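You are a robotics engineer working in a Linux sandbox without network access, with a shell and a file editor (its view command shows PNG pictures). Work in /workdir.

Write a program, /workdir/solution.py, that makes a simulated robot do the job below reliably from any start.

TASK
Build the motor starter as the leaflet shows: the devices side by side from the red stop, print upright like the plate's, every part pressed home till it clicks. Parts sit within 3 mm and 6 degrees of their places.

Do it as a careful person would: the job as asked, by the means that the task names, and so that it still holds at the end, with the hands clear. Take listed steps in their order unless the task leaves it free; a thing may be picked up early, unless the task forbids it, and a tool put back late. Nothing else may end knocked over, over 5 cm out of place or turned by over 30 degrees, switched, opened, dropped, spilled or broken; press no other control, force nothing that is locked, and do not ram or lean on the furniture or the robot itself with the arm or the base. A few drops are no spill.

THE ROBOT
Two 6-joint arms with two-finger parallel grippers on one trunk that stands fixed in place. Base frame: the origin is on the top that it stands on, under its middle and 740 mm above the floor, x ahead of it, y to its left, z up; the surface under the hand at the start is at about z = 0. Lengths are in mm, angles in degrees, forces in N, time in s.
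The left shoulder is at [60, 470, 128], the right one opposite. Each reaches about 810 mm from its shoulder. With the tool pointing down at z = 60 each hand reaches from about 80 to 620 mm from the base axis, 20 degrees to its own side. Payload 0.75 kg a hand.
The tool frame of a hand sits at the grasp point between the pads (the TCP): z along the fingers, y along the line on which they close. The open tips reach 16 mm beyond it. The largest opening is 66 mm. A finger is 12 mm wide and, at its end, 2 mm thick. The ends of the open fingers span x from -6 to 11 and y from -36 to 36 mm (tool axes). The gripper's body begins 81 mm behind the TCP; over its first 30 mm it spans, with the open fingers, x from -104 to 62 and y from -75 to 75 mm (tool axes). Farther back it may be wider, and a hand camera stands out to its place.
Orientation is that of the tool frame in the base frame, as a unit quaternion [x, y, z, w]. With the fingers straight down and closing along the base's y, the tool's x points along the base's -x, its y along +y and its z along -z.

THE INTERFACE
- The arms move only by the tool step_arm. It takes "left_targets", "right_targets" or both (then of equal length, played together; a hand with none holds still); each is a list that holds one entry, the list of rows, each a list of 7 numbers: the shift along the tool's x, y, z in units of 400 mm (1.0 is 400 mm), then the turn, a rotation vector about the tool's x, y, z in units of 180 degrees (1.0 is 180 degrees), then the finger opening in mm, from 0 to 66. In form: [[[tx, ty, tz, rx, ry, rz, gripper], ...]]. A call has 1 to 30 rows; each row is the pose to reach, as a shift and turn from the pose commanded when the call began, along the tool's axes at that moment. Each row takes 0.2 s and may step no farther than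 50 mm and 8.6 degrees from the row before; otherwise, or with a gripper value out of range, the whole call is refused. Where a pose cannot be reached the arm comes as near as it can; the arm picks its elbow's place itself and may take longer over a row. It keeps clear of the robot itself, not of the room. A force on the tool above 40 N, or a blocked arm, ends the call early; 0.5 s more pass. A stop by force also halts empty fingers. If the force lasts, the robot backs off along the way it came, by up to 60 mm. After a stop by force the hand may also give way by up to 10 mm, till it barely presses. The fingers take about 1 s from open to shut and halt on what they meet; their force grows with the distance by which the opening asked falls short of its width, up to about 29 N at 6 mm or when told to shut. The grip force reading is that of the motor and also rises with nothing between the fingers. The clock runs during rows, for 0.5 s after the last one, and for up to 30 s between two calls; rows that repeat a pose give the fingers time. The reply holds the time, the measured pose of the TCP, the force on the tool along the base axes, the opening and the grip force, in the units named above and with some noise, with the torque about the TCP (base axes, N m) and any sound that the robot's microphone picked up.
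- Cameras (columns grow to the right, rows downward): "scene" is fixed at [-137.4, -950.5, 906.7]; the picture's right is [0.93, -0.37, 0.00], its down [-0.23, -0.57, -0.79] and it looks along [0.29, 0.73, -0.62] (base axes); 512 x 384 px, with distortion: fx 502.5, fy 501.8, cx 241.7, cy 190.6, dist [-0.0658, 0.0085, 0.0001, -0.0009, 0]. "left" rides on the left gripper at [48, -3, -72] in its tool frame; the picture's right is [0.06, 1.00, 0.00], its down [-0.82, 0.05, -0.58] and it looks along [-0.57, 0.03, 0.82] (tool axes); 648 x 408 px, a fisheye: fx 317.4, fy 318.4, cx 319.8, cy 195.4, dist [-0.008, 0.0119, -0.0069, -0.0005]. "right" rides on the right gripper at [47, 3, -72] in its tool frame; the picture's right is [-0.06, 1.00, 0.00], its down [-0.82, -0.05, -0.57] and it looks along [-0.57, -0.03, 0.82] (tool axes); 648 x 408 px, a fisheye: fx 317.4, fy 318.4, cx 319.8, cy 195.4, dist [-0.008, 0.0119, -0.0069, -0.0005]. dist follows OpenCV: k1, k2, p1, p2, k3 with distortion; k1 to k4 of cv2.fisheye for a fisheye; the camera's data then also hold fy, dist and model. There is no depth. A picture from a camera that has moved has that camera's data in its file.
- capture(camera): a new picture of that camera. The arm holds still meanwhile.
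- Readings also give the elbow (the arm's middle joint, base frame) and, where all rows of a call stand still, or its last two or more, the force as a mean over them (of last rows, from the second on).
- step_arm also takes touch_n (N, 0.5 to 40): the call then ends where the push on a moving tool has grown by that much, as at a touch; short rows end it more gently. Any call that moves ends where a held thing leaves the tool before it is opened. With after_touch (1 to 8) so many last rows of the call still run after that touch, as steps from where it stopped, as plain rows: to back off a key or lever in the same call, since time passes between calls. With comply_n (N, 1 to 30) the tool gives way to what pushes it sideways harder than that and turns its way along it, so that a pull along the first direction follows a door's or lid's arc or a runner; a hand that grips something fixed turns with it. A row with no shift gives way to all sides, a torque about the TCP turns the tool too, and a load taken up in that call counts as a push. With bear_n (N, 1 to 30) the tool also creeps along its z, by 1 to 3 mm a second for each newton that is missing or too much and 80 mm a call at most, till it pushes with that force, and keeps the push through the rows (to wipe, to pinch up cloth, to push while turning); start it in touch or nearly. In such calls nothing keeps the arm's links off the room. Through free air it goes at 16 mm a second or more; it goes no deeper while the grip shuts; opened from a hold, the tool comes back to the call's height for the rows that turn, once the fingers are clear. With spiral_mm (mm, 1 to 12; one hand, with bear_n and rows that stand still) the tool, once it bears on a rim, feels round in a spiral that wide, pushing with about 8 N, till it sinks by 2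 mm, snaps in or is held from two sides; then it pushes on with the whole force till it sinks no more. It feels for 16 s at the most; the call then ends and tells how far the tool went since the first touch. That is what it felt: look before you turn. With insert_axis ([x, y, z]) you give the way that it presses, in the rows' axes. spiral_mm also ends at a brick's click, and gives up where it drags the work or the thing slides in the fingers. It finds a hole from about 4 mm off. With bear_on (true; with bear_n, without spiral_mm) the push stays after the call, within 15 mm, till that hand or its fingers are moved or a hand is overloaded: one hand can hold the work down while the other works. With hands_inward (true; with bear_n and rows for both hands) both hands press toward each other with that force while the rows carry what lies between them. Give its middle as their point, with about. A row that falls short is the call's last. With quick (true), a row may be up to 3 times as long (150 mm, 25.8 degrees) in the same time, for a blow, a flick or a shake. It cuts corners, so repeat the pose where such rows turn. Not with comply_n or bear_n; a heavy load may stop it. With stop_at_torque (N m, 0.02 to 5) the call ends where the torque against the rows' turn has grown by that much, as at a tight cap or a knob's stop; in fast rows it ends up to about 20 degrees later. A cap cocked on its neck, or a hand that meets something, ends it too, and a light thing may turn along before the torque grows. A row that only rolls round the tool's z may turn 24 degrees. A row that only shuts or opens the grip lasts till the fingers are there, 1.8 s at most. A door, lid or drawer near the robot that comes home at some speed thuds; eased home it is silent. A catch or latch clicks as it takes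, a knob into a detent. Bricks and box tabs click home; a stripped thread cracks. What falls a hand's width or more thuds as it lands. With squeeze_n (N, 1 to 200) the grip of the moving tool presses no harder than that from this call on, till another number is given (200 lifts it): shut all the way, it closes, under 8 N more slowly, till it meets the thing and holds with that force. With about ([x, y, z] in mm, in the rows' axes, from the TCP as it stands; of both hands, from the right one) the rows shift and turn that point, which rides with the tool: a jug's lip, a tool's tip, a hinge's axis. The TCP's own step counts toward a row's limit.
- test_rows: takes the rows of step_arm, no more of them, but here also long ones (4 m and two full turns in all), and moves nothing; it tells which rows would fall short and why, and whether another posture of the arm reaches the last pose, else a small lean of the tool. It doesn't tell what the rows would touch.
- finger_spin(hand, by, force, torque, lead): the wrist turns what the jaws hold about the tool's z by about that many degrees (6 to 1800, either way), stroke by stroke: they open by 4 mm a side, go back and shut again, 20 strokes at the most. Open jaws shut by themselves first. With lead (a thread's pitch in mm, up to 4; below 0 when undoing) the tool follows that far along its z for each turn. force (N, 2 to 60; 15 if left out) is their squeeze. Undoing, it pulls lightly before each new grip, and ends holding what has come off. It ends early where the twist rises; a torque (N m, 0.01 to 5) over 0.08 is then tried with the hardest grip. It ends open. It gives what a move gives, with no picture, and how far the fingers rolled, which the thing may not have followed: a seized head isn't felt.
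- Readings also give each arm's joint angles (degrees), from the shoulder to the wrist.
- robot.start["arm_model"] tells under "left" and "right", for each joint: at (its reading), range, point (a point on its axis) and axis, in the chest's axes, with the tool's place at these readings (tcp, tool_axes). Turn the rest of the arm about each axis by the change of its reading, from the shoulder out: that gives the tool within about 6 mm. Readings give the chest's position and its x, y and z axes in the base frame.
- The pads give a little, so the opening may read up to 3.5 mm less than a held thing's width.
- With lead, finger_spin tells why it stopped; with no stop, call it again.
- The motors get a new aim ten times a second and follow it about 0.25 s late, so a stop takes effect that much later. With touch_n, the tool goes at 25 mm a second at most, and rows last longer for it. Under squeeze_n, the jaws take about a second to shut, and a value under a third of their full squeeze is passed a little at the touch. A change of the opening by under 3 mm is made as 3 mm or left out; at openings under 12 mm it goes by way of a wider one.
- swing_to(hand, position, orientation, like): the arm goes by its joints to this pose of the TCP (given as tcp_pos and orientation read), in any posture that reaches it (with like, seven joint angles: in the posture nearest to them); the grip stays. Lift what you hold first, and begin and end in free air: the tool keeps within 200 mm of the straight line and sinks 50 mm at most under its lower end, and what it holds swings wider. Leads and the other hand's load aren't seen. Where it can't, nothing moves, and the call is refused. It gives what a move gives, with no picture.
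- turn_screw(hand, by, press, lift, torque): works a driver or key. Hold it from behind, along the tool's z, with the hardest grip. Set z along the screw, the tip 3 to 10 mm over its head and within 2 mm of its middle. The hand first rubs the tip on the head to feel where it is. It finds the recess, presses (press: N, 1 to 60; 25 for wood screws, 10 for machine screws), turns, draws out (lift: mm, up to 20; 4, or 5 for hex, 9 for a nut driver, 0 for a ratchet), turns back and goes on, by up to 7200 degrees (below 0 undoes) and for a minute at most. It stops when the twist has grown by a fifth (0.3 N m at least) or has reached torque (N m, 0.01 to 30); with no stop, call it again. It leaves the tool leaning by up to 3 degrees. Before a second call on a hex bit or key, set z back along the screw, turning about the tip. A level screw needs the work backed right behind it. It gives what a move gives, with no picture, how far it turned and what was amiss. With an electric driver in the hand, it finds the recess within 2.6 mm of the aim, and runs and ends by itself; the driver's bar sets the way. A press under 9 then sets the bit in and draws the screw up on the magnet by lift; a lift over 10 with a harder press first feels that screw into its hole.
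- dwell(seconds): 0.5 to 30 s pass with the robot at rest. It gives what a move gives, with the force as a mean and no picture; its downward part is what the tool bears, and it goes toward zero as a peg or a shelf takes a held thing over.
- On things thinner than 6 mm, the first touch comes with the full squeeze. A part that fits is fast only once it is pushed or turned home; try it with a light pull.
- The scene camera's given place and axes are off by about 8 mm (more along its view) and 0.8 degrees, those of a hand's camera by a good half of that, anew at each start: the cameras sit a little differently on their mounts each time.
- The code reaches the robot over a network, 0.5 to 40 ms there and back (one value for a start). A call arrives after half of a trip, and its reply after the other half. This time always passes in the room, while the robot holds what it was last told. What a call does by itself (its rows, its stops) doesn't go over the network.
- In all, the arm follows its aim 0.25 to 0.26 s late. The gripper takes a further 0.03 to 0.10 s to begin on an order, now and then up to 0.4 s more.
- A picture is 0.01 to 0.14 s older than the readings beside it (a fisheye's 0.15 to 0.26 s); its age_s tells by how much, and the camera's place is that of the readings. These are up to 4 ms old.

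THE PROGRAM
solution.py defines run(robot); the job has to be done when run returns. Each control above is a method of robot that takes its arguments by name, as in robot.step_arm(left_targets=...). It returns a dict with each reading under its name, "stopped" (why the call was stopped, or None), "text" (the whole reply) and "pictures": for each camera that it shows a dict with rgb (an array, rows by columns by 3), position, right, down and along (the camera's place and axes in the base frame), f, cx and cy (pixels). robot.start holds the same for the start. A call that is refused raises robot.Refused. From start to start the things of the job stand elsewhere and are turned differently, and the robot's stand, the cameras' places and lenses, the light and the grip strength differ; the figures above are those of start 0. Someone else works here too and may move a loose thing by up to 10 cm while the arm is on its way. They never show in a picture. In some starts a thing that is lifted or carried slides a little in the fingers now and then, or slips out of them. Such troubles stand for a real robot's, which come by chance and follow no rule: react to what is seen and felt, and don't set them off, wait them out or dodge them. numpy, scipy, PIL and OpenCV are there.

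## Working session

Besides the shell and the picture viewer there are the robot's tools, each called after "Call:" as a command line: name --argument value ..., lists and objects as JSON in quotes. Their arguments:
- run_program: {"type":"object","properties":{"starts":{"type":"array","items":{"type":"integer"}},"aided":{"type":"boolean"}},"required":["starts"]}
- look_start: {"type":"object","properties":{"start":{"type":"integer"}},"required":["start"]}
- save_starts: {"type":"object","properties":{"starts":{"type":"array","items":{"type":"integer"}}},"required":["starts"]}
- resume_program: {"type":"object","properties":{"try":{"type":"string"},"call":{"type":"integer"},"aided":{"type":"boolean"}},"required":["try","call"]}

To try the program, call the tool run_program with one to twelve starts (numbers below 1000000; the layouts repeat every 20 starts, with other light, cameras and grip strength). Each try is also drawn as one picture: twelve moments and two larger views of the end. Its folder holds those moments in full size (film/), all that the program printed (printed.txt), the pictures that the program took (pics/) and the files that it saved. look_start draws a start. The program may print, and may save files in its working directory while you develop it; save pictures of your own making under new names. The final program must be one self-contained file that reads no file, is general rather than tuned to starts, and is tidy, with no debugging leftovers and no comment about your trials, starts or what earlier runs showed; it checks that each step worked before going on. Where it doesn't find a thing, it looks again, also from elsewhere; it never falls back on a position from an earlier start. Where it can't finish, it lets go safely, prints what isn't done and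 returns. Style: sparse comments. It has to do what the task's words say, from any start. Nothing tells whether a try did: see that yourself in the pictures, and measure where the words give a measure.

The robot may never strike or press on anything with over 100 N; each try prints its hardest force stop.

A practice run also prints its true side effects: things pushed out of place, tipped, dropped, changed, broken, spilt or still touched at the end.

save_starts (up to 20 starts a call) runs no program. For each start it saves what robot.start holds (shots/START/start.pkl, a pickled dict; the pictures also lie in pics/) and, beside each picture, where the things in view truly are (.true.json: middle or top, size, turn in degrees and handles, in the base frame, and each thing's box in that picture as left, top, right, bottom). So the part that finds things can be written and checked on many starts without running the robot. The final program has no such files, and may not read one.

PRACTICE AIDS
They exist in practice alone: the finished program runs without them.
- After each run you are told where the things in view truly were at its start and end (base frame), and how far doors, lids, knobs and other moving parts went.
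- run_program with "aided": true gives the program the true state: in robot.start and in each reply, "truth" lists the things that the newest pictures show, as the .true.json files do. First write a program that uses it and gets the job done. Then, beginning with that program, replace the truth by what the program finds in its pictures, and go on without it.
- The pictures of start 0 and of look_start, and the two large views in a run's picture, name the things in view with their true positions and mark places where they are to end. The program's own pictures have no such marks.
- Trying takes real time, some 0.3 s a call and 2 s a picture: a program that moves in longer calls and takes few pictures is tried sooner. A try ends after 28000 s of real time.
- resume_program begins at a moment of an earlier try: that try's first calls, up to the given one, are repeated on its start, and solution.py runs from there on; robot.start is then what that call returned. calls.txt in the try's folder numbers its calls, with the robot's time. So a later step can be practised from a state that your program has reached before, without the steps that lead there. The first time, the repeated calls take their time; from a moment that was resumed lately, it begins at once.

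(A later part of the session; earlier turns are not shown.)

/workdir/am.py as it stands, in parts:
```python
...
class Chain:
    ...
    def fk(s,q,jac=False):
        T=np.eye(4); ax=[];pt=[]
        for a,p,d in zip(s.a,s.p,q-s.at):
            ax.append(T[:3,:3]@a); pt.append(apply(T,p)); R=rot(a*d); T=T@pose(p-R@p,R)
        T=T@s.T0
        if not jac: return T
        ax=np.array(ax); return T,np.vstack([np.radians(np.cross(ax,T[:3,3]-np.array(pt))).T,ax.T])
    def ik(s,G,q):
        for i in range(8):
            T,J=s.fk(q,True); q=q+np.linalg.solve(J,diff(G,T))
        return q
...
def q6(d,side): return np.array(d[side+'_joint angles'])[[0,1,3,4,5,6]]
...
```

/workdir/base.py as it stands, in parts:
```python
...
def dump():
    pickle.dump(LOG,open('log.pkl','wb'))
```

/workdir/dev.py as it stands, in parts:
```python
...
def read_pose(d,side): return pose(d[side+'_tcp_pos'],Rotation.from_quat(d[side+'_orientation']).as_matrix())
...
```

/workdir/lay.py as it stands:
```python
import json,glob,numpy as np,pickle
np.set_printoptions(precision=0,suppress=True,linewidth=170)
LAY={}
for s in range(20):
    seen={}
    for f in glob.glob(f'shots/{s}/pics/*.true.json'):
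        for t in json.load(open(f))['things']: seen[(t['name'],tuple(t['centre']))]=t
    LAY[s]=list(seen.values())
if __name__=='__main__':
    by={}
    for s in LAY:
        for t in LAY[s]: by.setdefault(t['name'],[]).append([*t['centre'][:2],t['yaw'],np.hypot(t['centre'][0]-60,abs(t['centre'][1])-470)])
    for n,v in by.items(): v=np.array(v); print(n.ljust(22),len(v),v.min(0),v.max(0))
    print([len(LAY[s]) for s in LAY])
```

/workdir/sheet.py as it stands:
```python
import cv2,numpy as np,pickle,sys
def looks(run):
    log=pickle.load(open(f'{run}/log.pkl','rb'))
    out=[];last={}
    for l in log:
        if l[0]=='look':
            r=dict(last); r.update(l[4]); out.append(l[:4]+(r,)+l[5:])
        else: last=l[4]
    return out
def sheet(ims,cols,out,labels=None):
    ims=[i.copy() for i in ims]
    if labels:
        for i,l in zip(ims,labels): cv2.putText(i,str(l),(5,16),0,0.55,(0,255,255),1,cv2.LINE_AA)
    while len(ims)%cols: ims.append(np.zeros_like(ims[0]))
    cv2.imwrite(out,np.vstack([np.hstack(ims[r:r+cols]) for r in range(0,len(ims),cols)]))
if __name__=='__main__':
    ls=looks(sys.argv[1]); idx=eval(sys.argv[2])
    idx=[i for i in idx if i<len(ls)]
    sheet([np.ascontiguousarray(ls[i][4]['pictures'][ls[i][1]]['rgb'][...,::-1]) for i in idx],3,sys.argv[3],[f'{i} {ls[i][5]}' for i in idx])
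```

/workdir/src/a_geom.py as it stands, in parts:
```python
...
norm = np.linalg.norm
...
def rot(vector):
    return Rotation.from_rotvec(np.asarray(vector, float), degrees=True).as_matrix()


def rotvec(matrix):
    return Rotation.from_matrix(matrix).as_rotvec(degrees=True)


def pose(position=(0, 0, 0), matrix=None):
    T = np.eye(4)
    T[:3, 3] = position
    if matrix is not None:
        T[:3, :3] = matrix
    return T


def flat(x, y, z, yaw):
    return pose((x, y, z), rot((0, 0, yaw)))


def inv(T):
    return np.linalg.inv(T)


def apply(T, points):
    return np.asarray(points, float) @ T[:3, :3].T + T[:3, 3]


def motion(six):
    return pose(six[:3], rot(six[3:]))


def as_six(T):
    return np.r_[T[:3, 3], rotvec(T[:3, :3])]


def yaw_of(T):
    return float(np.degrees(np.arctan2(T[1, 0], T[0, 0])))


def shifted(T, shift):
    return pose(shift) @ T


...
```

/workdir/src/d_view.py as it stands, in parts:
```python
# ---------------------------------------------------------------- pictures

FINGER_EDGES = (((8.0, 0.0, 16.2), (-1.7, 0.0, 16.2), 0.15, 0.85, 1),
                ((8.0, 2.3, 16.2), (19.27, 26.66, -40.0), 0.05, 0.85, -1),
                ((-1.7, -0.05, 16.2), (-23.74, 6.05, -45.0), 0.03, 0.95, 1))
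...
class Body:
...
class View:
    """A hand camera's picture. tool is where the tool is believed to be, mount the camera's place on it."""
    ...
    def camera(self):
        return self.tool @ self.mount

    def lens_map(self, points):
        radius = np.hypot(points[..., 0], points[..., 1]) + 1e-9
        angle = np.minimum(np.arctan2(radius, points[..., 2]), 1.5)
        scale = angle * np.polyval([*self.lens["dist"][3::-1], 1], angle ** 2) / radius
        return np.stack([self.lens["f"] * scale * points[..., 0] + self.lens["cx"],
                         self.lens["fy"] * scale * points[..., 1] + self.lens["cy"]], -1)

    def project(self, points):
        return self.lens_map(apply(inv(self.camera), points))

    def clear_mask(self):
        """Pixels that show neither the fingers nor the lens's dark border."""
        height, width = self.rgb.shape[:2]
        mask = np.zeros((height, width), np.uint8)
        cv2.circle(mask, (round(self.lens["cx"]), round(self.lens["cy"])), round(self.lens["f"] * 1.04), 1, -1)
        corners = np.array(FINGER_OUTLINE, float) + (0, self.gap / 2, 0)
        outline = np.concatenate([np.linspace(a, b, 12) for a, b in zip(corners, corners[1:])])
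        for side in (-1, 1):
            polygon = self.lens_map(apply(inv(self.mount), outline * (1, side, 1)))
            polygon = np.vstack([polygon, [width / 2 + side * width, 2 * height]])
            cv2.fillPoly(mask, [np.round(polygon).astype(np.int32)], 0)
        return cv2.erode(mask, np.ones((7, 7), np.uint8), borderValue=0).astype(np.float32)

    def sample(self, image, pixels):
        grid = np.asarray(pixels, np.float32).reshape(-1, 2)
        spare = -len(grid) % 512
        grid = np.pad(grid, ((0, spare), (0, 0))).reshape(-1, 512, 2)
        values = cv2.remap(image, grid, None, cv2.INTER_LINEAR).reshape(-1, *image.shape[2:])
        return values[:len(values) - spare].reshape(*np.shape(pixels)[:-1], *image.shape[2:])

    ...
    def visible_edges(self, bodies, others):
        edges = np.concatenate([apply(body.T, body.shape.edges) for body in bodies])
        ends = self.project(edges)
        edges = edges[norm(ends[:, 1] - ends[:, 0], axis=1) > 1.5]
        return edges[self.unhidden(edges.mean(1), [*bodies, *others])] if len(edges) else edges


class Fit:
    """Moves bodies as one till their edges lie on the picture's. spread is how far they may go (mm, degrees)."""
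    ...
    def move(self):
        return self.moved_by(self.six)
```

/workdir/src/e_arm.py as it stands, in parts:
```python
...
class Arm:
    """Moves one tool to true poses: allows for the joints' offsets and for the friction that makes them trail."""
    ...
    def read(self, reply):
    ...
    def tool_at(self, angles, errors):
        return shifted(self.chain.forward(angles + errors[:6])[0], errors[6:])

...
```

View /workdir/tmp/a.png

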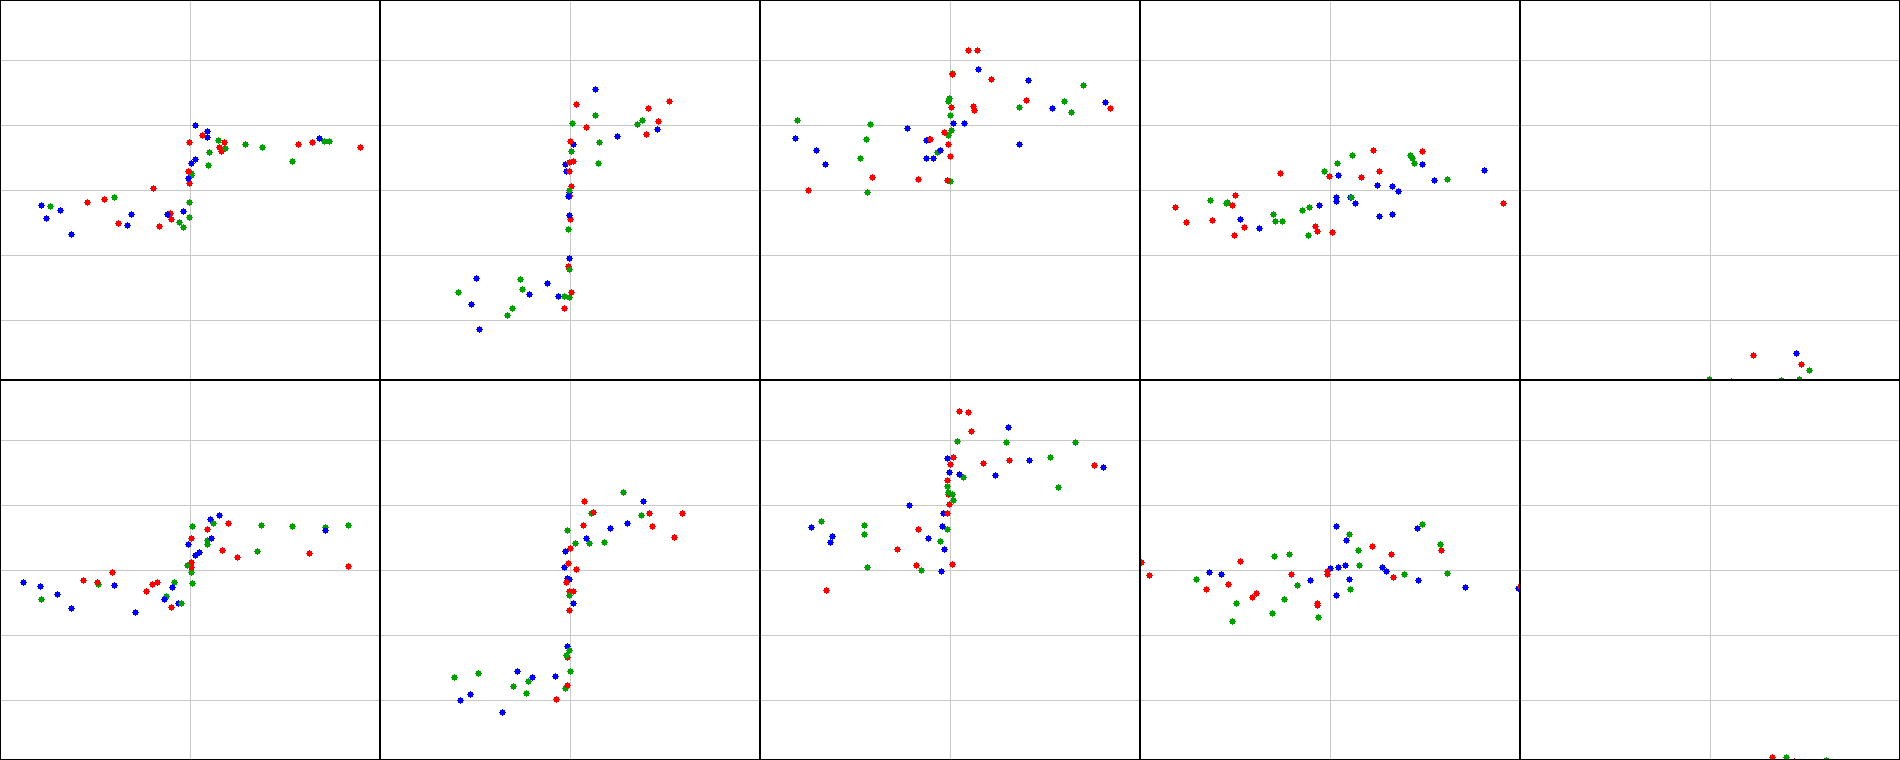

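```bash
cd /workdir && cat > fr4.py <<'EOF'
import pickle,numpy as np,cv2
np.set_printoptions(precision=2,suppress=True,linewidth=170)
ims=[]
for s in (0,18):
    L=pickle.load(open(f'runs/007_start{s}/log.pkl','rb'))
    D=[l for l in L if l[0][:4]=='dith']; lag=np.array([l[2][-1]-l[4] for l in D]); m=lag.mean(0); q0=np.mean([l[4] for l in D],0)
    print(np.corrcoef(lag.T))
    row=[]
    for j in range(5):
        im=np.full((380,380,3),255,np.uint8)
        for v in(-1,-.5,0,.5,1): cv2.line(im,(0,int(190-v*170)),(380,int(190-v*170)),(200,200,200))
        for l in L:
            d=(l[4]-l[3])[j]
            if l[0]=='hold' or (l[0][:4]=='ramp' and abs(d)<.15): continue
            c=(0,0,0) if l[0][0]=='d' else (0,0,255) if d>0 else (255,0,0)
            cv2.circle(im,(int(190+(l[4]-q0)[j]*110),int(190-(l[2][-1]-l[4]-m)[j]*170)),3,c,-1)
        cv2.rectangle(im,(0,0),(379,379),(0,0,0)); row.append(im)
    ims.append(np.hstack(row))
cv2.imwrite('tmp/a.png',np.vstack(ims))
EOF
python3 fr4.py
```

```text
[[ 1.    0.11 -0.17 -0.05  0.04  0.14]
 [ 0.11  1.   -0.38  0.15 -0.1   0.04]
 [-0.17 -0.38  1.   -0.01 -0.44 -0.09]
 [-0.05  0.15 -0.01  1.   -0.04  0.  ]
 [ 0.04 -0.1  -0.44 -0.04  1.    0.19]
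 [ 0.14  0.04 -0.09  0.    0.19  1.  ]]
[[ 1.    0.05  0.12 -0.08 -0.2   0.05]
 [ 0.05  1.   -0.38 -0.04 -0.18  0.23]
 [ 0.12 -0.38  1.   -0.06 -0.19  0.02]
 [-0.08 -0.04 -0.06  1.   -0.04  0.03]
 [-0.2  -0.18 -0.19 -0.04  1.   -0.06]
 [ 0.05  0.23  0.02  0.03 -0.06  1.  ]]
```

View /workdir/tmp/a.png

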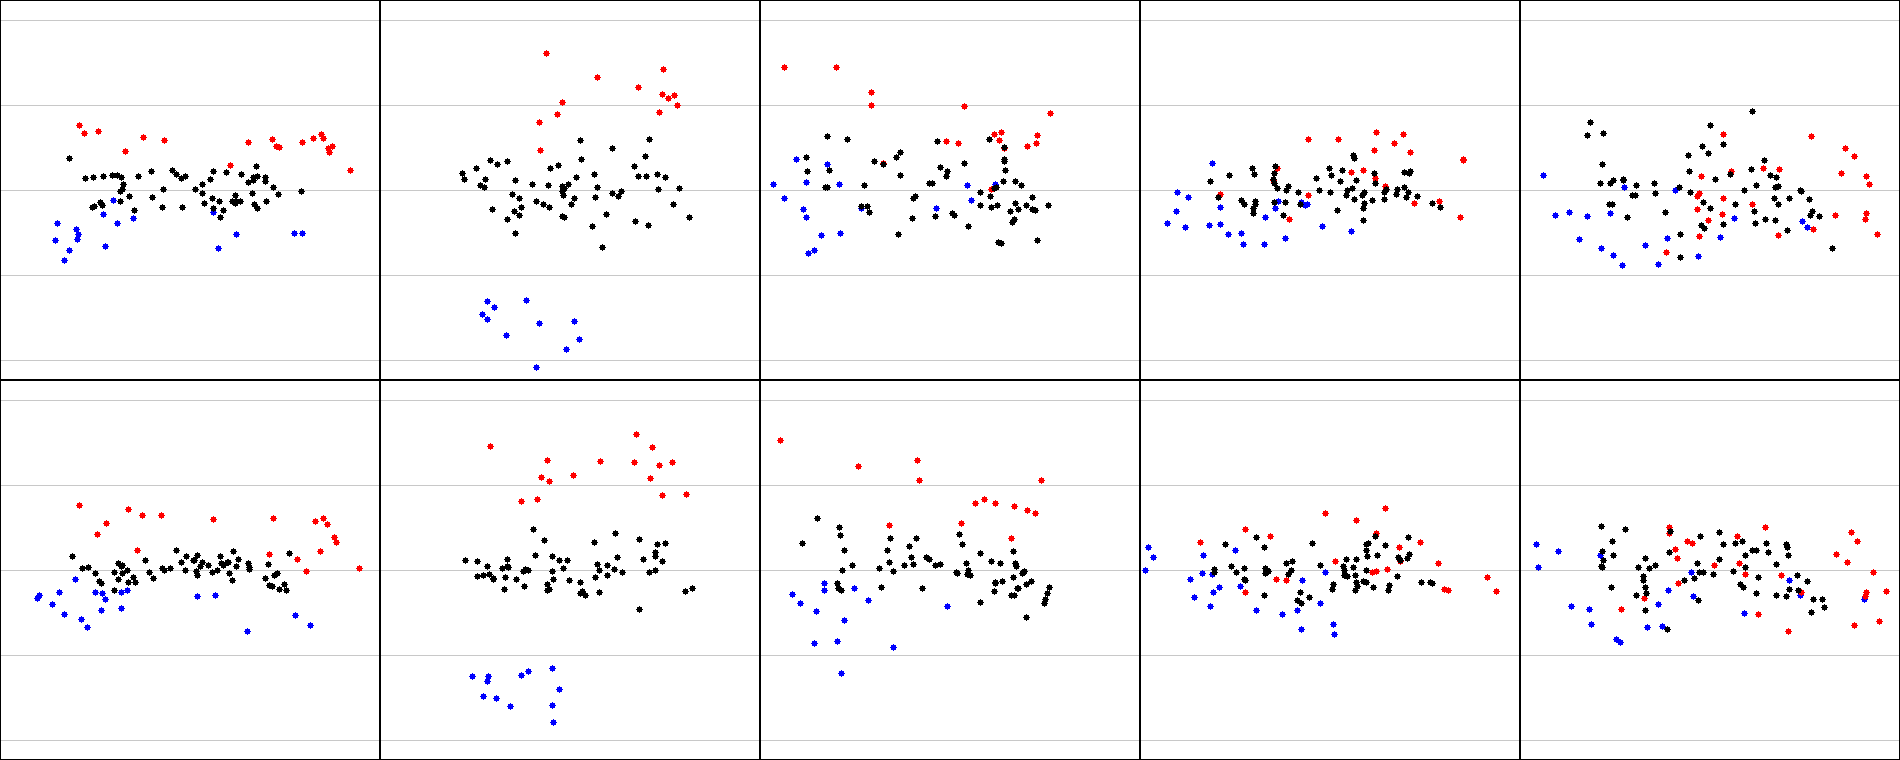

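```bash
cd /workdir && cat > fr5.py <<'EOF'
from am import *
for s in (8,18):
    log=pickle.load(open(f'runs/004_start{s}/log.pkl','rb')); st=pickle.load(open(f'shots/{s}/start.pkl','rb'))
    ch=Chain(st['arm_model']['right'],np.array([0,0,128.]))
    X=[];Y=[]
    for l in [l for l in log if l[0]=='go'][-46:]:
        q=ch.ik(read_pose(l[4],'right'),q6(l[4],'right')); qc=ch.ik(pose(l[2],l[3]),q); J=ch.fk(q,True)[1]
        tau=np.degrees(J[:3].T)@np.array(l[4]['right_force'])/1000+J[3:].T@np.array(l[4]['right_ft_torque'])
        X.append(qc-q);Y.append(tau)
    X=np.array(X);Y=np.array(Y)
    for j in range(6):
        p=np.polyfit(X[:,j],Y[:,j],1); print(s,j,p,'res',np.std(Y[:,j]-np.polyval(p,X[:,j])).round(3),'range',Y[:,j].min().round(2),Y[:,j].max().round(2))
EOF
python3 fr5.py
```

```text
8 0 [-0.62 -0.  ] res 0.184 range -0.52 0.44
8 1 [-0.07  0.11] res 0.705 range -1.35 1.35
8 2 [-3.06 -0.72] res 0.696 range -2.76 2.91
8 3 [-0.49  0.07] res 0.109 range -0.19 0.28
8 4 [ 1.11 -0.12] res 0.795 range -1.73 1.58
8 5 [-0.24  0.02] res 0.026 range -0.06 0.11
18 0 [-0.41 -0.1 ] res 0.209 range -0.98 0.4
18 1 [-0.05  0.15] res 0.671 range -0.95 1.32
18 2 [-3.49 -0.52] res 0.471 range -2.42 2.7
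18 3 [ 0.1  -0.01] res 0.114 range -0.41 0.23
18 4 [ 2.65 -0.19] res 0.723 range -1.65 1.51
18 5 [-0.23 -0.04] res 0.027 range -0.08 0.14
```

```bash
cd /workdir && python3 - <<'EOF'
from sheet import *
ims=[]
for s,idx in ((0,[0,2,3]),(1,[8,9,10]),(5,[4,5,6]),(18,[12,13,15])):
    ls=looks(f'runs/006_start{s}')
    ims+=[(np.ascontiguousarray(ls[i][4]['pictures'][ls[i][1]]['rgb'][...,::-1]),f'{s}:{i} {ls[i][5]}') for i in idx]
sheet([i for i,_ in ims],3,'tmp/a.png',[l for _,l in ims])
EOF
```

```text
(no output)
```

View /workdir/tmp/a.png

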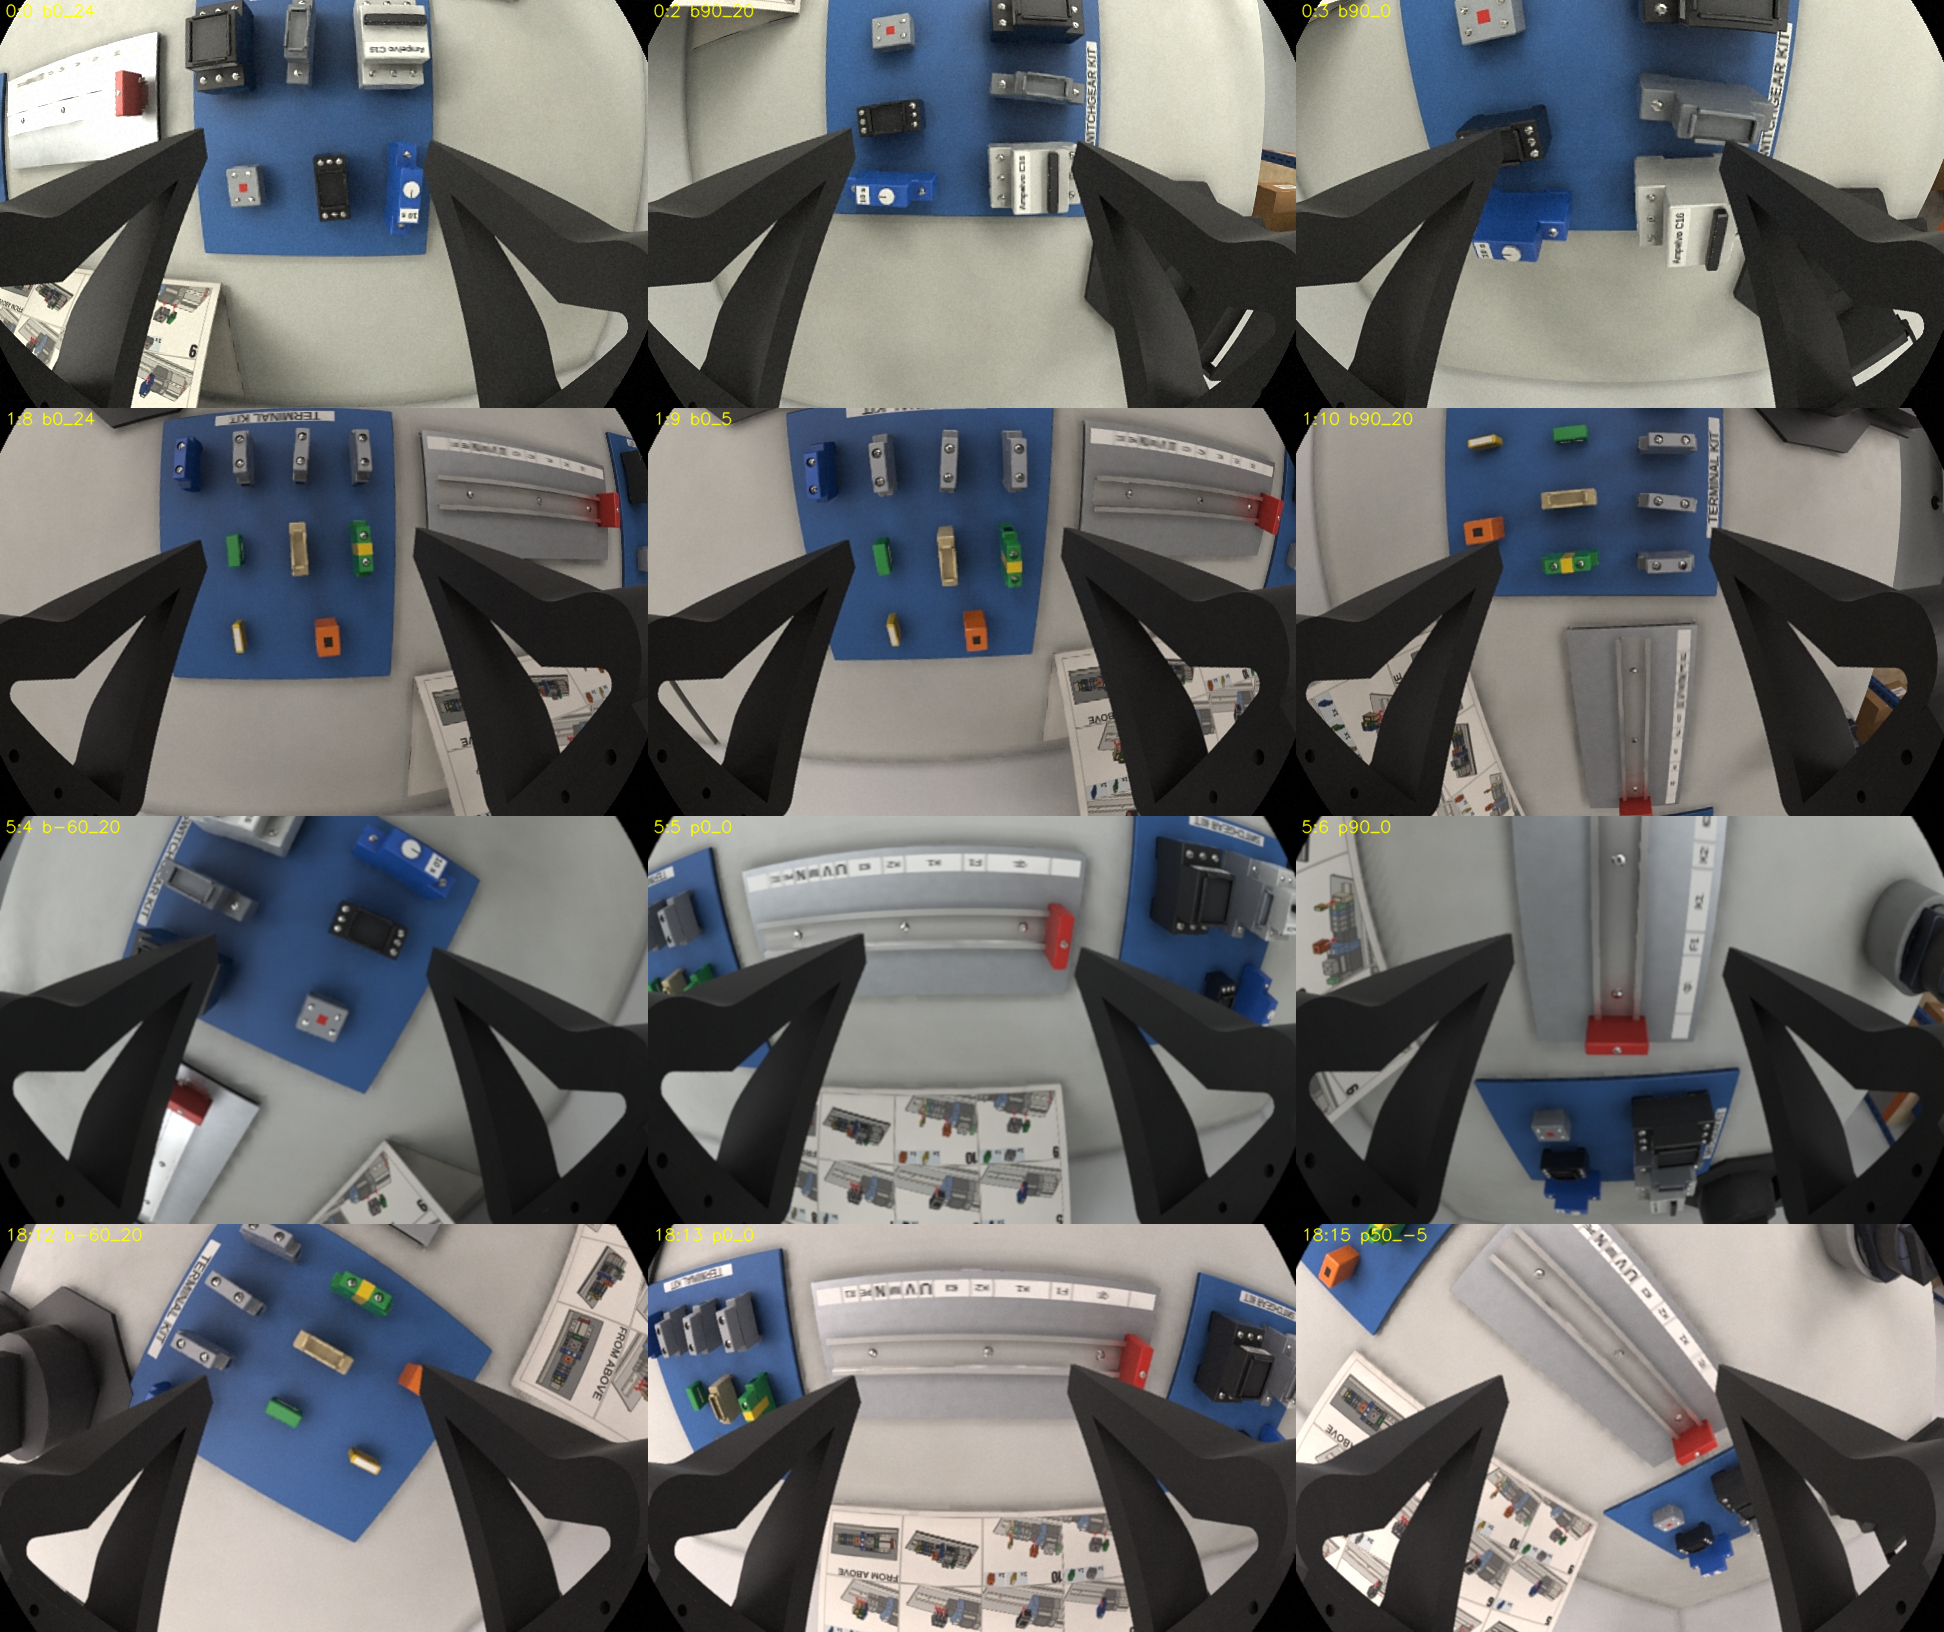

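```bash
cd /workdir && cat > src/b_shape.py <<'EOF'


# ---------------------------------------------------------------- shapes

def box(width, length, z0, z1, colour, x=0.0, y=0.0):
    return (x - width / 2, y - length / 2, z0), (x + width / 2, y + length / 2, z1), colour


class Shape:
    """A union of boxes with flat prints and round heads on it; holds pieces of its edges and spots on its skin."""

    def __init__(self, boxes, prints=(), rings=(), step=4.0):
        self.lo, self.hi, colours = (np.array(v, float) for v in zip(*boxes, *prints))
        self.solids = len(boxes)
        self.bounds = np.array([self.lo.min(0), self.hi.max(0)])
        pieces = [self.edge_pieces(i, axis, step) for i in range(len(self.lo)) for axis in range(3)]
        for x, y, z, radius in rings:
            angle = np.linspace(0, 2 * np.pi, 7)
            circle = np.c_[x + radius * 1.1 * np.cos(angle), y + radius * 1.1 * np.sin(angle), np.full(7, z)]
            pieces.append(np.stack([circle[:-1], circle[1:]], 1))
        pieces = np.concatenate(pieces)
        _, first = np.unique(np.round(pieces.mean(1) * 2), axis=0, return_index=True)
        self.edges = pieces[np.sort(first)]
        faces = [self.face_spots(i, axis, side, step) for i in range(self.solids) for axis in range(3) for side in (0, 1)]
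        spots, normals = (np.concatenate(v) for v in zip(*faces))
        keep = self.inside(spots + normals) < 0
        for x, y, z, radius in rings:
            keep &= norm(spots - (x, y, z), axis=1) > radius + 1
        self.spots, self.normals = spots[keep], normals[keep]
        self.colours = colours[self.inside(self.spots, 0.01)]

    def inside(self, points, margin=0.0):
        """Index of the last box that holds each point, or -1. Prints count where there is a margin."""
        n = len(self.lo) if margin else self.solids
        within = ((points[:, None] > self.lo[:n] - margin) & (points[:, None] < self.hi[:n] + margin)).all(2)
        return np.where(within.any(1), n - 1 - within[:, ::-1].argmax(1), -1)

    def face_spots(self, i, axis, side, step):
        lo, hi = self.lo[i], self.hi[i]
        ticks = [np.linspace(a, b, 2 * round((b - a) / step - 0.1) + 1)[1::2] for a, b in zip(lo, hi)]
        ticks[axis] = [(lo, hi)[side][axis]]
        spots = np.stack(np.meshgrid(*ticks), -1).reshape(-1, 3)
        return spots, np.tile(np.eye(3)[axis] * (2 * side - 1), (len(spots), 1))

    def edge_pieces(self, i, axis, step):
        lo, hi = self.lo[i], self.hi[i]
        length = hi[axis] - lo[axis]
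        if length < 2:
            return np.zeros((0, 2, 3))
        ticks = np.linspace(lo[axis] + 0.5, hi[axis] - 0.5, max(1, round(length / step)) + 1)
        u, v = (axis + 1) % 3, (axis + 2) % 3
        pieces = []
        for a in {lo[u], hi[u]}:
            for b in {lo[v], hi[v]}:
                line = np.zeros((len(ticks), 3))
                line[:, axis], line[:, u], line[:, v] = ticks, a, b
                pieces.append(np.stack([line[:-1], line[1:]], 1))
        pieces = np.concatenate(pieces)
        if i >= self.solids:
            return pieces
        around = np.array([self.inside(pieces.mean(1) + 0.3 * (a * np.eye(3)[u] + b * np.eye(3)[v])) >= 0
                           for a in (-1, 1) for b in (-1, 1)])
        return pieces[around.sum(0) % 2 == 1]

    def hits(self, origin, points):
        """For rays from origin to points: the share of the way at which each first meets the shape."""
        direction = points - origin
        direction = np.where(np.abs(direction) < 1e-9, 1e-9, direction)[:, None]
        a, b = (self.lo[:self.solids] - origin) / direction, (self.hi[:self.solids] - origin) / direction
        enter, leave = np.minimum(a, b).max(2), np.maximum(a, b).min(2)
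        return np.where((enter < leave) & (leave > 0), enter, np.inf).min(1)
EOF
cat > src/c_parts.py <<'EOF'


# ---------------------------------------------------------------- the kit
# Each thing's own axes: x along the rail away from the red stop, y up its print, z up from its foot.

GREY, PALE, WHITE, BLACK = (120, 124, 132), (195, 195, 190), (225, 225, 220), (42, 42, 44)
BLUE, GREEN, YELLOW, BEIGE = (30, 70, 165), (45, 135, 65), (205, 170, 40), (180, 160, 115)
ORANGE, RED, STEEL, BOARD_BLUE = (210, 100, 35), (185, 42, 36), (160, 162, 165), (48, 88, 145)


def device(width, length, shoulder, colour, nose=None):
    boxes = [box(width, length, 6, shoulder, colour)]
    boxes += [box(width, (length - 39.4) / 2, 0, 6, colour, y=side * (length + 39.4) / 4) for side in (-1, 1)]
    return boxes + ([box(width, nose[0], shoulder, nose[1], colour)] if nose else [])


def pocket(width, length, floor, colour):
    return [wall for side in (-1, 1) for wall in (box(2, length, floor, floor + 4.5, colour, x=side * (width / 2 + 1)),
                                                  box(width, 2, floor, floor + 4.5, colour, y=side * (length / 2 + 1)))]


def heads(columns, y, z, radius):
    return [(x, side * y, z, radius) for x in columns for side in (-1, 1)]


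def terminal(colour, band=False):
    prints = [box(11.8, 10, 12, 46, YELLOW)] if band else []
    return Shape(device(11.8, 49.6, 30, colour, (37.7, 46)), prints, heads([0], 11.1, 46.1, 3.8))


SHAPES = {
    "circuit breaker": Shape(device(52, 80, 41.5, PALE, (44.8, 64)) + [box(48, 7.8, 64, 71.5, BLACK, y=-8)],
                             [box(52, 12.5, 64, 64, WHITE, y=16.1)], heads([-17.6, 0, 17.6], 31.8, 42.4, 2.7)),
    "fuse holder": Shape(device(17.7, 80, 41.7, GREY, (45, 64)) + pocket(13.4, 31.6, 64, GREY),
                         rings=heads([0], 31.8, 42.4, 2.7)),
    "contactor": Shape(device(44.7, 79.8, 42, BLACK, (45, 64)) + pocket(32, 38.4, 63.5, BLACK),
                       rings=heads([-15.3, 0, 15.3], 31.7, 42.6, 2.8)),
    "timer": Shape(device(17.7, 79.8, 41.5, BLUE, (44.8, 63.8)),
                   [box(15.3, 11.3, 63.8, 63.8, WHITE, y=15.3)], heads([0], 31.7, 42.2, 2.7) + [(0, -6, 67, 6.6)]),
    "relay socket": Shape(device(27.6, 57.7, 31.8, BLACK) + pocket(23, 30.2, 31.8, BLACK),
                          rings=heads([-8.1, 0, 8.1], 23.9, 32.4, 2.5)),
    "grey terminal": terminal(GREY),
    "blue terminal": terminal(BLUE),
    "earth terminal": terminal(GREEN, band=True),
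    "end stop": Shape(device(13.9, 45.9, 32, BEIGE) + pocket(9.4, 29.4, 32, BEIGE)),
    "fuse carrier": Shape([box(11.7, 29.5, 0, 21.3, GREEN)]),
    "auxiliary block": Shape([box(29.8, 35.9, 0, 23, GREY)], [box(7.8, 7.8, 23, 23, RED)],
                             heads([-6.9, 6.9], 11.8, 23.6, 2.2)),
    "relay": Shape([box(20.8, 27.9, 0, 33.4, ORANGE)], [box(7.5, 9.5, 33.4, 33.4, BLACK)]),
    "marker": Shape([box(7.6, 27.7, 0, 21.8, YELLOW)], [box(5.4, 23, 21.8, 21.8, WHITE)]),
}
BOARD = Shape([box(240, 280, 0, 8, BOARD_BLUE)], [box(121, 12, 8, 8, WHITE, y=-130.6)], step=8)
PLATE = Shape([box(300, 136, 0, 12, STEEL), box(11.5, 45.6, 12, 47.6, RED, x=-126.3)]
              + [box(276, 4.9, 18.5, 19.5, STEEL, y=side * 15.05) for side in (-1, 1)],
              [box(290.5, 14.2, 12, 12, WHITE, y=-54.2)]
              + [box(1.6, 12, 12, 12, WHITE, x, -54.2) for x in (-119, -66.8, -48.4, -3, 15.2, 121)],
              [(x, 0, 13.3, 3.2) for x in (-100, 0, 100)] + [(-126.3, 0, 48.5, 2.6)], step=6)
EOF
cat > src/f_calib.py <<'EOF'


# ---------------------------------------------------------------- calibration

def grid(*ranges):
    return np.stack(np.meshgrid(*ranges), -1).reshape(-1, len(ranges))


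def mount_from_fingers(views):
    """Where the camera sits on the hand, from the outline of the open fingers against the brightest background."""
    view = views[0]
    bright = np.minimum(np.max([v.rgb.max(2) for v in views], 0), 110).astype(np.float32)
    points, across = [], []
    for start, end, first, last, outward in FINGER_EDGES:
        for side in (-1, 1):
            shares = np.linspace(first, last, 6 if start[2] == end[2] else 14)[:, None]
            line = (np.add(start, shares * np.subtract(end, start)) + (0, view.gap / 2, 0)) * (1, side, 1)
            along = np.gradient(view.lens_map(apply(inv(view.mount), line)), axis=0)
            points.append(line)
            across.append(along[:, ::-1] * (-1, 1) / norm(along, axis=1)[:, None] * side * outward)
    points, across = np.concatenate(points), np.concatenate(across)
    best = np.zeros(3)
    for reach, count, blur in ((13, 19, 3.0), (2, 9, 1.5), (0.6, 9, 1.0)):
        shifts = best + grid(*[np.linspace(-reach, reach, count)] * 3)
        pixels = view.lens_map(apply(inv(view.mount), points - shifts[:, None]))
        image = cv2.GaussianBlur(bright, (0, 0), blur)
        step = view.sample(image, pixels + blur * across) - view.sample(image, pixels - blur * across)
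        best = shifts[step.mean(1).argmax()]
    return shifted(view.mount, best)


def board_outline(view):
    """A rough pose of the biggest blue board in the picture, or None."""
    red, green, blue = cv2.GaussianBlur(view.rgb.astype(np.float32), (0, 0), 1).transpose(2, 0, 1)
    mask = (blue > 1.5 * red + 8) & (blue > 1.15 * green) & (view.clear > 0)
    outlines, _ = cv2.findContours(mask.astype(np.uint8), cv2.RETR_EXTERNAL, cv2.CHAIN_APPROX_NONE)
    outline = max(outlines, key=cv2.contourArea, default=None)
    if outline is None or cv2.contourArea(outline) < 12000:
        return None
    outline = outline[::4, 0].astype(float)
    middle, _, angle = cv2.minAreaRect(view.on_level(outline, 8)[:, :2].astype(np.float32))
    outline = outline[view.sample(cv2.erode(view.clear, np.ones((5, 5)), borderValue=0), outline) > 0.5]
    if len(outline) < 40:
        return None
    rays = view.rays(outline)

    def misses(six, start):
        back = inv(start @ motion(six))
        eye, ways = apply(back, view.camera[:3, 3]), rays @ back[:3, :3].T
        out = (np.abs(eye + ways * (8 - eye[2]) / ways[:, 2:])[:, :2] - BOARD.bounds[1, :2]).max(1)
        return np.r_[out, six[2:5] / (4, 2, 2)]

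    found = []
    for start in (flat(*middle, 0, angle), flat(*middle, 0, angle + 90)):
        six = np.zeros(6)
        for scale in (15, 5, 1.5):
            result = least_squares(misses, six, args=(start,), loss="cauchy", f_scale=scale, max_nfev=25)
            six = result.x
        found.append((result.cost, start @ motion(six)))
    return min(found, key=lambda entry: entry[0])[1]


def find_board(view):
    """The board's seeming pose and its Fit, or None."""
    rough = board_outline(view)
    if rough is None:
        return None
    fits = [Fit(view, [Body(BOARD, T)], [], T, (6, 6, 6, 1.5, 1.5, 1.5), (8, 4, 3))
            for T in (rough, rough @ flat(0, 0, 0, 180))]
    best = max(fits, key=lambda fit: fit.support)
    return best if best.support > 0.35 else None


def calibrate(arm, sightings):
    """Fits the joints' offsets to sightings (name, joint angles, tool pose, Fit) of things that lie flat and still."""
    names = sorted({sighting[0] for sighting in sightings})
    seen = {name: fit.move @ fit.pivot for name, _, _, fit in sightings}
    weights = [np.linalg.cholesky(inv(inv(fit.information) + np.diag([0.7, 0.7, 0.7, 0.15, 0.15, 0.15]) ** 2)).T
               for *_, fit in sightings]

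    def places(values):
        return {name: flat(x, y, 0, yaw) for name, (x, y, yaw) in zip(names, values[9:].reshape(-1, 3))}

    def misses(values):
        place = places(values)
        rows = [weight @ as_six(inv(fit.move @ fit.pivot) @ tool @ inv(arm.tool_at(angles, values[:9])) @ place[name])
                for (name, angles, tool, fit), weight in zip(sightings, weights)]
        return np.r_[np.concatenate(rows), values[:9] / (1, 1.5, 1.5, 4, 4, 5, 3, 3, 3)]

    start = np.concatenate([arm.errors] + [[*seen[name][:2, 3], yaw_of(seen[name])] for name in names])
    result = least_squares(misses, start, loss="soft_l1", f_scale=2)
    arm.errors = result.x[:9]
    return places(result.x), result.fun
EOF
python3 - <<'EOF'
s=open('/workdir/src/d_view.py').read()
s=s.replace('''    def clear_mask(self):''','''    def rays(self, pixels):
        plane = (pixels - (self.lens["cx"], self.lens["cy"])) / (self.lens["f"], self.lens["fy"])
        radius = norm(plane, axis=-1, keepdims=True) + 1e-9
        angle = radius / np.polyval([*self.lens["dist"][3::-1], 1], radius ** 2)
        return np.concatenate([plane / radius * np.sin(angle), np.cos(angle)], -1) @ self.camera[:3, :3].T

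    def on_level(self, pixels, height):
        eye, rays = self.camera[:3, 3], self.rays(pixels)
        return eye + rays * (height - eye[2]) / np.minimum(rays[..., 2:], -0.1)

    def clear_mask(self):''')
s=s.replace("# ---------------------------------------------------------------- pictures","\n\n# ---------------------------------------------------------------- pictures")
open('/workdir/src/d_view.py','w').write(s)
EOF
cat > dv.py <<'EOF'
import sys,pickle,glob,time,types,json
for f in sorted(glob.glob('/workdir/src/[a-g]_*.py')): exec(open(f).read())
from sheet import looks, sheet
from lay import LAY
np.set_printoptions(precision=2,suppress=True,linewidth=170)
TRUE={'rail contactor':'contactor','blue timer':'timer','orange relay':'relay','yellow marker':'marker'}
def start_of(s): return pickle.load(open(f'/workdir/shots/{s}/start.pkl','rb'))
def arm_of(st,side): return Arm(types.SimpleNamespace(start=st),side)
def given_mount(A,pic):
    return inv(A.reading)@pose(pic['position'],rot(rotvec(np.c_[pic['right'],pic['down'],pic['along']])))
def draw(view,bodies,k=1,others=(),col=(0,0,255),im=None):
    if im is None:
        im=cv2.resize(np.ascontiguousarray(view.rgb[...,::-1]),None,fx=k,fy=k,interpolation=cv2.INTER_CUBIC)
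        cs,_=cv2.findContours(cv2.resize(view.clear.astype(np.uint8),None,fx=k,fy=k,interpolation=0),cv2.RETR_LIST,cv2.CHAIN_APPROX_NONE)
        cv2.drawContours(im,cs,-1,(0,160,0),1)
    if not bodies: return im
    for a,b in view.project(view.visible_edges(bodies,others)):
        m=(a+b)/2; a=m+(a-m)*.6; b=m+(b-m)*.6
        cv2.line(im,tuple(np.round(((a+.5)*k-.5)*16).astype(int)),tuple(np.round(((b+.5)*k-.5)*16).astype(int)),col,1,cv2.LINE_AA,4)
    return im
EOF
cat > t1.py <<'EOF'
from dv import *
FX=pickle.load(open('tmp/fing.pkl','rb'))[1]
OUT={}; ims=[]
for s in (0,1,3,5,8,18):
    ls=looks(f'runs/006_start{s}'); st=start_of(s)
    for side in('left','right'):
        A=arm_of(st,side); M0=given_mount(A,st['pictures'][side]); D=[l for l in ls if l[1]==side]; t0=time.time()
        def view(l,M): A.read(l[4]); return View(l[4]['pictures'][side],A.tool,M,A.gap)
        M=mount_from_fingers([view(l,M0) for l in D[:3]]); t1=time.time()
        print(s,side,M[:3,3]-[47.5,-2.6 if side=='left' else 2.6,-71.9],FX[(s,side)][:3],round(t1-t0,1))
        S=[]
        for l in D[:5]:
            v=view(l,M); f=find_board(v)
            if f is None: print('  none',l[5]); ims.append(draw(v,[])); continue
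            S.append(('board',A.angles,v.tool,f)); T=f.move@f.pivot
            if f.support<.55: ims.append(draw(v,[Body(BOARD,T)]))
        pl,r=calibrate(A,S); print('   ',np.array([x[3].support for x in S]),A.errors,pl['board'][:2,3],round(yaw_of(pl['board']),1),'res',np.abs(r[:-9].reshape(-1,6)).max(1),round(time.time()-t1,1))
        OUT[s,side]=M,A.errors,pl
pickle.dump(OUT,open('tmp/cal.pkl','wb'))
if ims: sheet(ims[:9],3,'tmp/a.png')
EOF
python3 t1.py
```

```text
0 left [-3.68  1.1   7.26] [-3.46  1.07  6.62] 0.1
  none b90_0
  none b-60_20
    [0.73 0.48 0.59] [ -0.   -10.49  51.24  24.16 -65.93 -65.21  -0.    -0.    -4.26] [297.75 137.5 ] -27.1 res [164.4   95.41 714.78] 0.8
0 right [-0.53  1.56 -2.17] [-0.2   1.46 -2.7 ] 0.1
  none b90_0
  none b-60_20
    [0.53 0.97 0.83] [ 0.   -7.84  4.29  1.47 -4.64 29.07  0.   -0.   -8.04] [ 299.28 -351.6 ] -122.8 res [ 13.38  17.06 254.29] 0.7
1 left [ 5.32  0.1  -8.24] [ 5.58  0.   -8.34] 0.1
    [0.39 0.39 0.85 0.54 0.67] [  -0.   -127.95  107.73   -0.55  -59.16  -44.43    0.     -0.     -1.13] [392.87 242.56] 18.8 res [449.32 242.32  80.18 107.08 223.16] 1.0
1 right [-4.53  3.89  1.12] [-4.28  3.82  0.88] 0.1
    [0.53 0.61 0.89 0.86 0.68] [ -0.    -5.98   9.13  -9.04 -17.24 -19.42   0.     0.   -12.15] [ 438.19 -349.66] 25.2 res [470.4  447.92  32.47 301.14 347.79] 0.6
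3 left [1.66 0.56 5.02] [1.53 0.52 4.25] 0.1
  none b-60_20
    [0.65 0.82 0.68 0.51] [  1.49   2.54  34.32 -55.7  -67.55  25.9  -13.38   3.08 -25.  ] [417.04 204.27] 26.3 res [ 96.51 142.59 816.5  111.39] 0.6
3 right [ 1.44  1.08 -7.84] [ 3.01  0.96 -0.64] 0.1
    [0.35 0.56 0.67 0.8  0.38] [  0.    28.54 -29.9  -15.78   5.29  98.35  -0.    -0.    13.06] [ 318.65 -421.89] -109.0 res [351.1   57.82 305.34  38.03 143.39] 0.9
5 left [-4.88 -1.07  1.96] [-4.82 -1.44  1.6 ] 0.1
  none b90_0
    [0.46 0.67 0.84 0.56] [  0.   -85.21  61.48  -8.94 -16.53  -9.67  -0.     0.     1.71] [265.63 317.15] 10.2 res [ 92.57 105.13  40.12 282.66] 0.7
5 right [-2.2   0.03  9.96] [-2.03 -0.01  9.1 ] 0.0
  none b90_0
    [0.95 0.96 0.96 0.78] [   0.     54.63  -53.58  -19.26   36.85   68.11    0.      0.   -111.08] [ 322.01 -395.53] -110.3 res [178.43 235.22 175.52  48.16] 0.7
8 left [-0.79 -1.47 -3.24] [-0.68 -1.32 -3.4 ] 0.1
  none b-60_20
    [0.53 0.51 0.76 0.43] [   0.    -50.18    6.1   -28.69   -9.59   13.06    0.      0.   -373.78] [443.61 441.2 ] 52.6 res [ 83.63 104.37 336.92 109.56] 0.9
8 right [ 3.48  1.73 -0.58] [ 3.37  1.72 -1.69] 0.1
  none b90_0
    [0.5  0.41 0.88 0.68] [ -0.   -43.5   65.41  28.84 -66.51 -51.71   0.    -0.    16.33] [ 382.15 -192.51] 175.8 res [544.36 571.11 409.31 114.28] 0.9
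18 left [-0.99 -3.01  5.75] [-0.83 -2.73  5.15] 0.1
    [0.48 0.81 0.93 0.9  0.41] [ -0.   -84.9   66.25  21.78  -8.51 -52.95  -0.     0.    -2.45] [ 37.61 165.83] 41.8 res [476.16 177.92  87.41  68.64 151.01] 1.1
18 right [0.88 2.29 5.69] [1.06 2.02 4.33] 0.1
  none b90_20
  none b90_0
    [0.47 0.48 0.41] [  0.   -43.95  34.63 -11.16 -24.87 -43.3    0.     0.   -67.73] [ 392.51 -321.37] 38.1 res [416.25 116.67 311.61] 0.6
```

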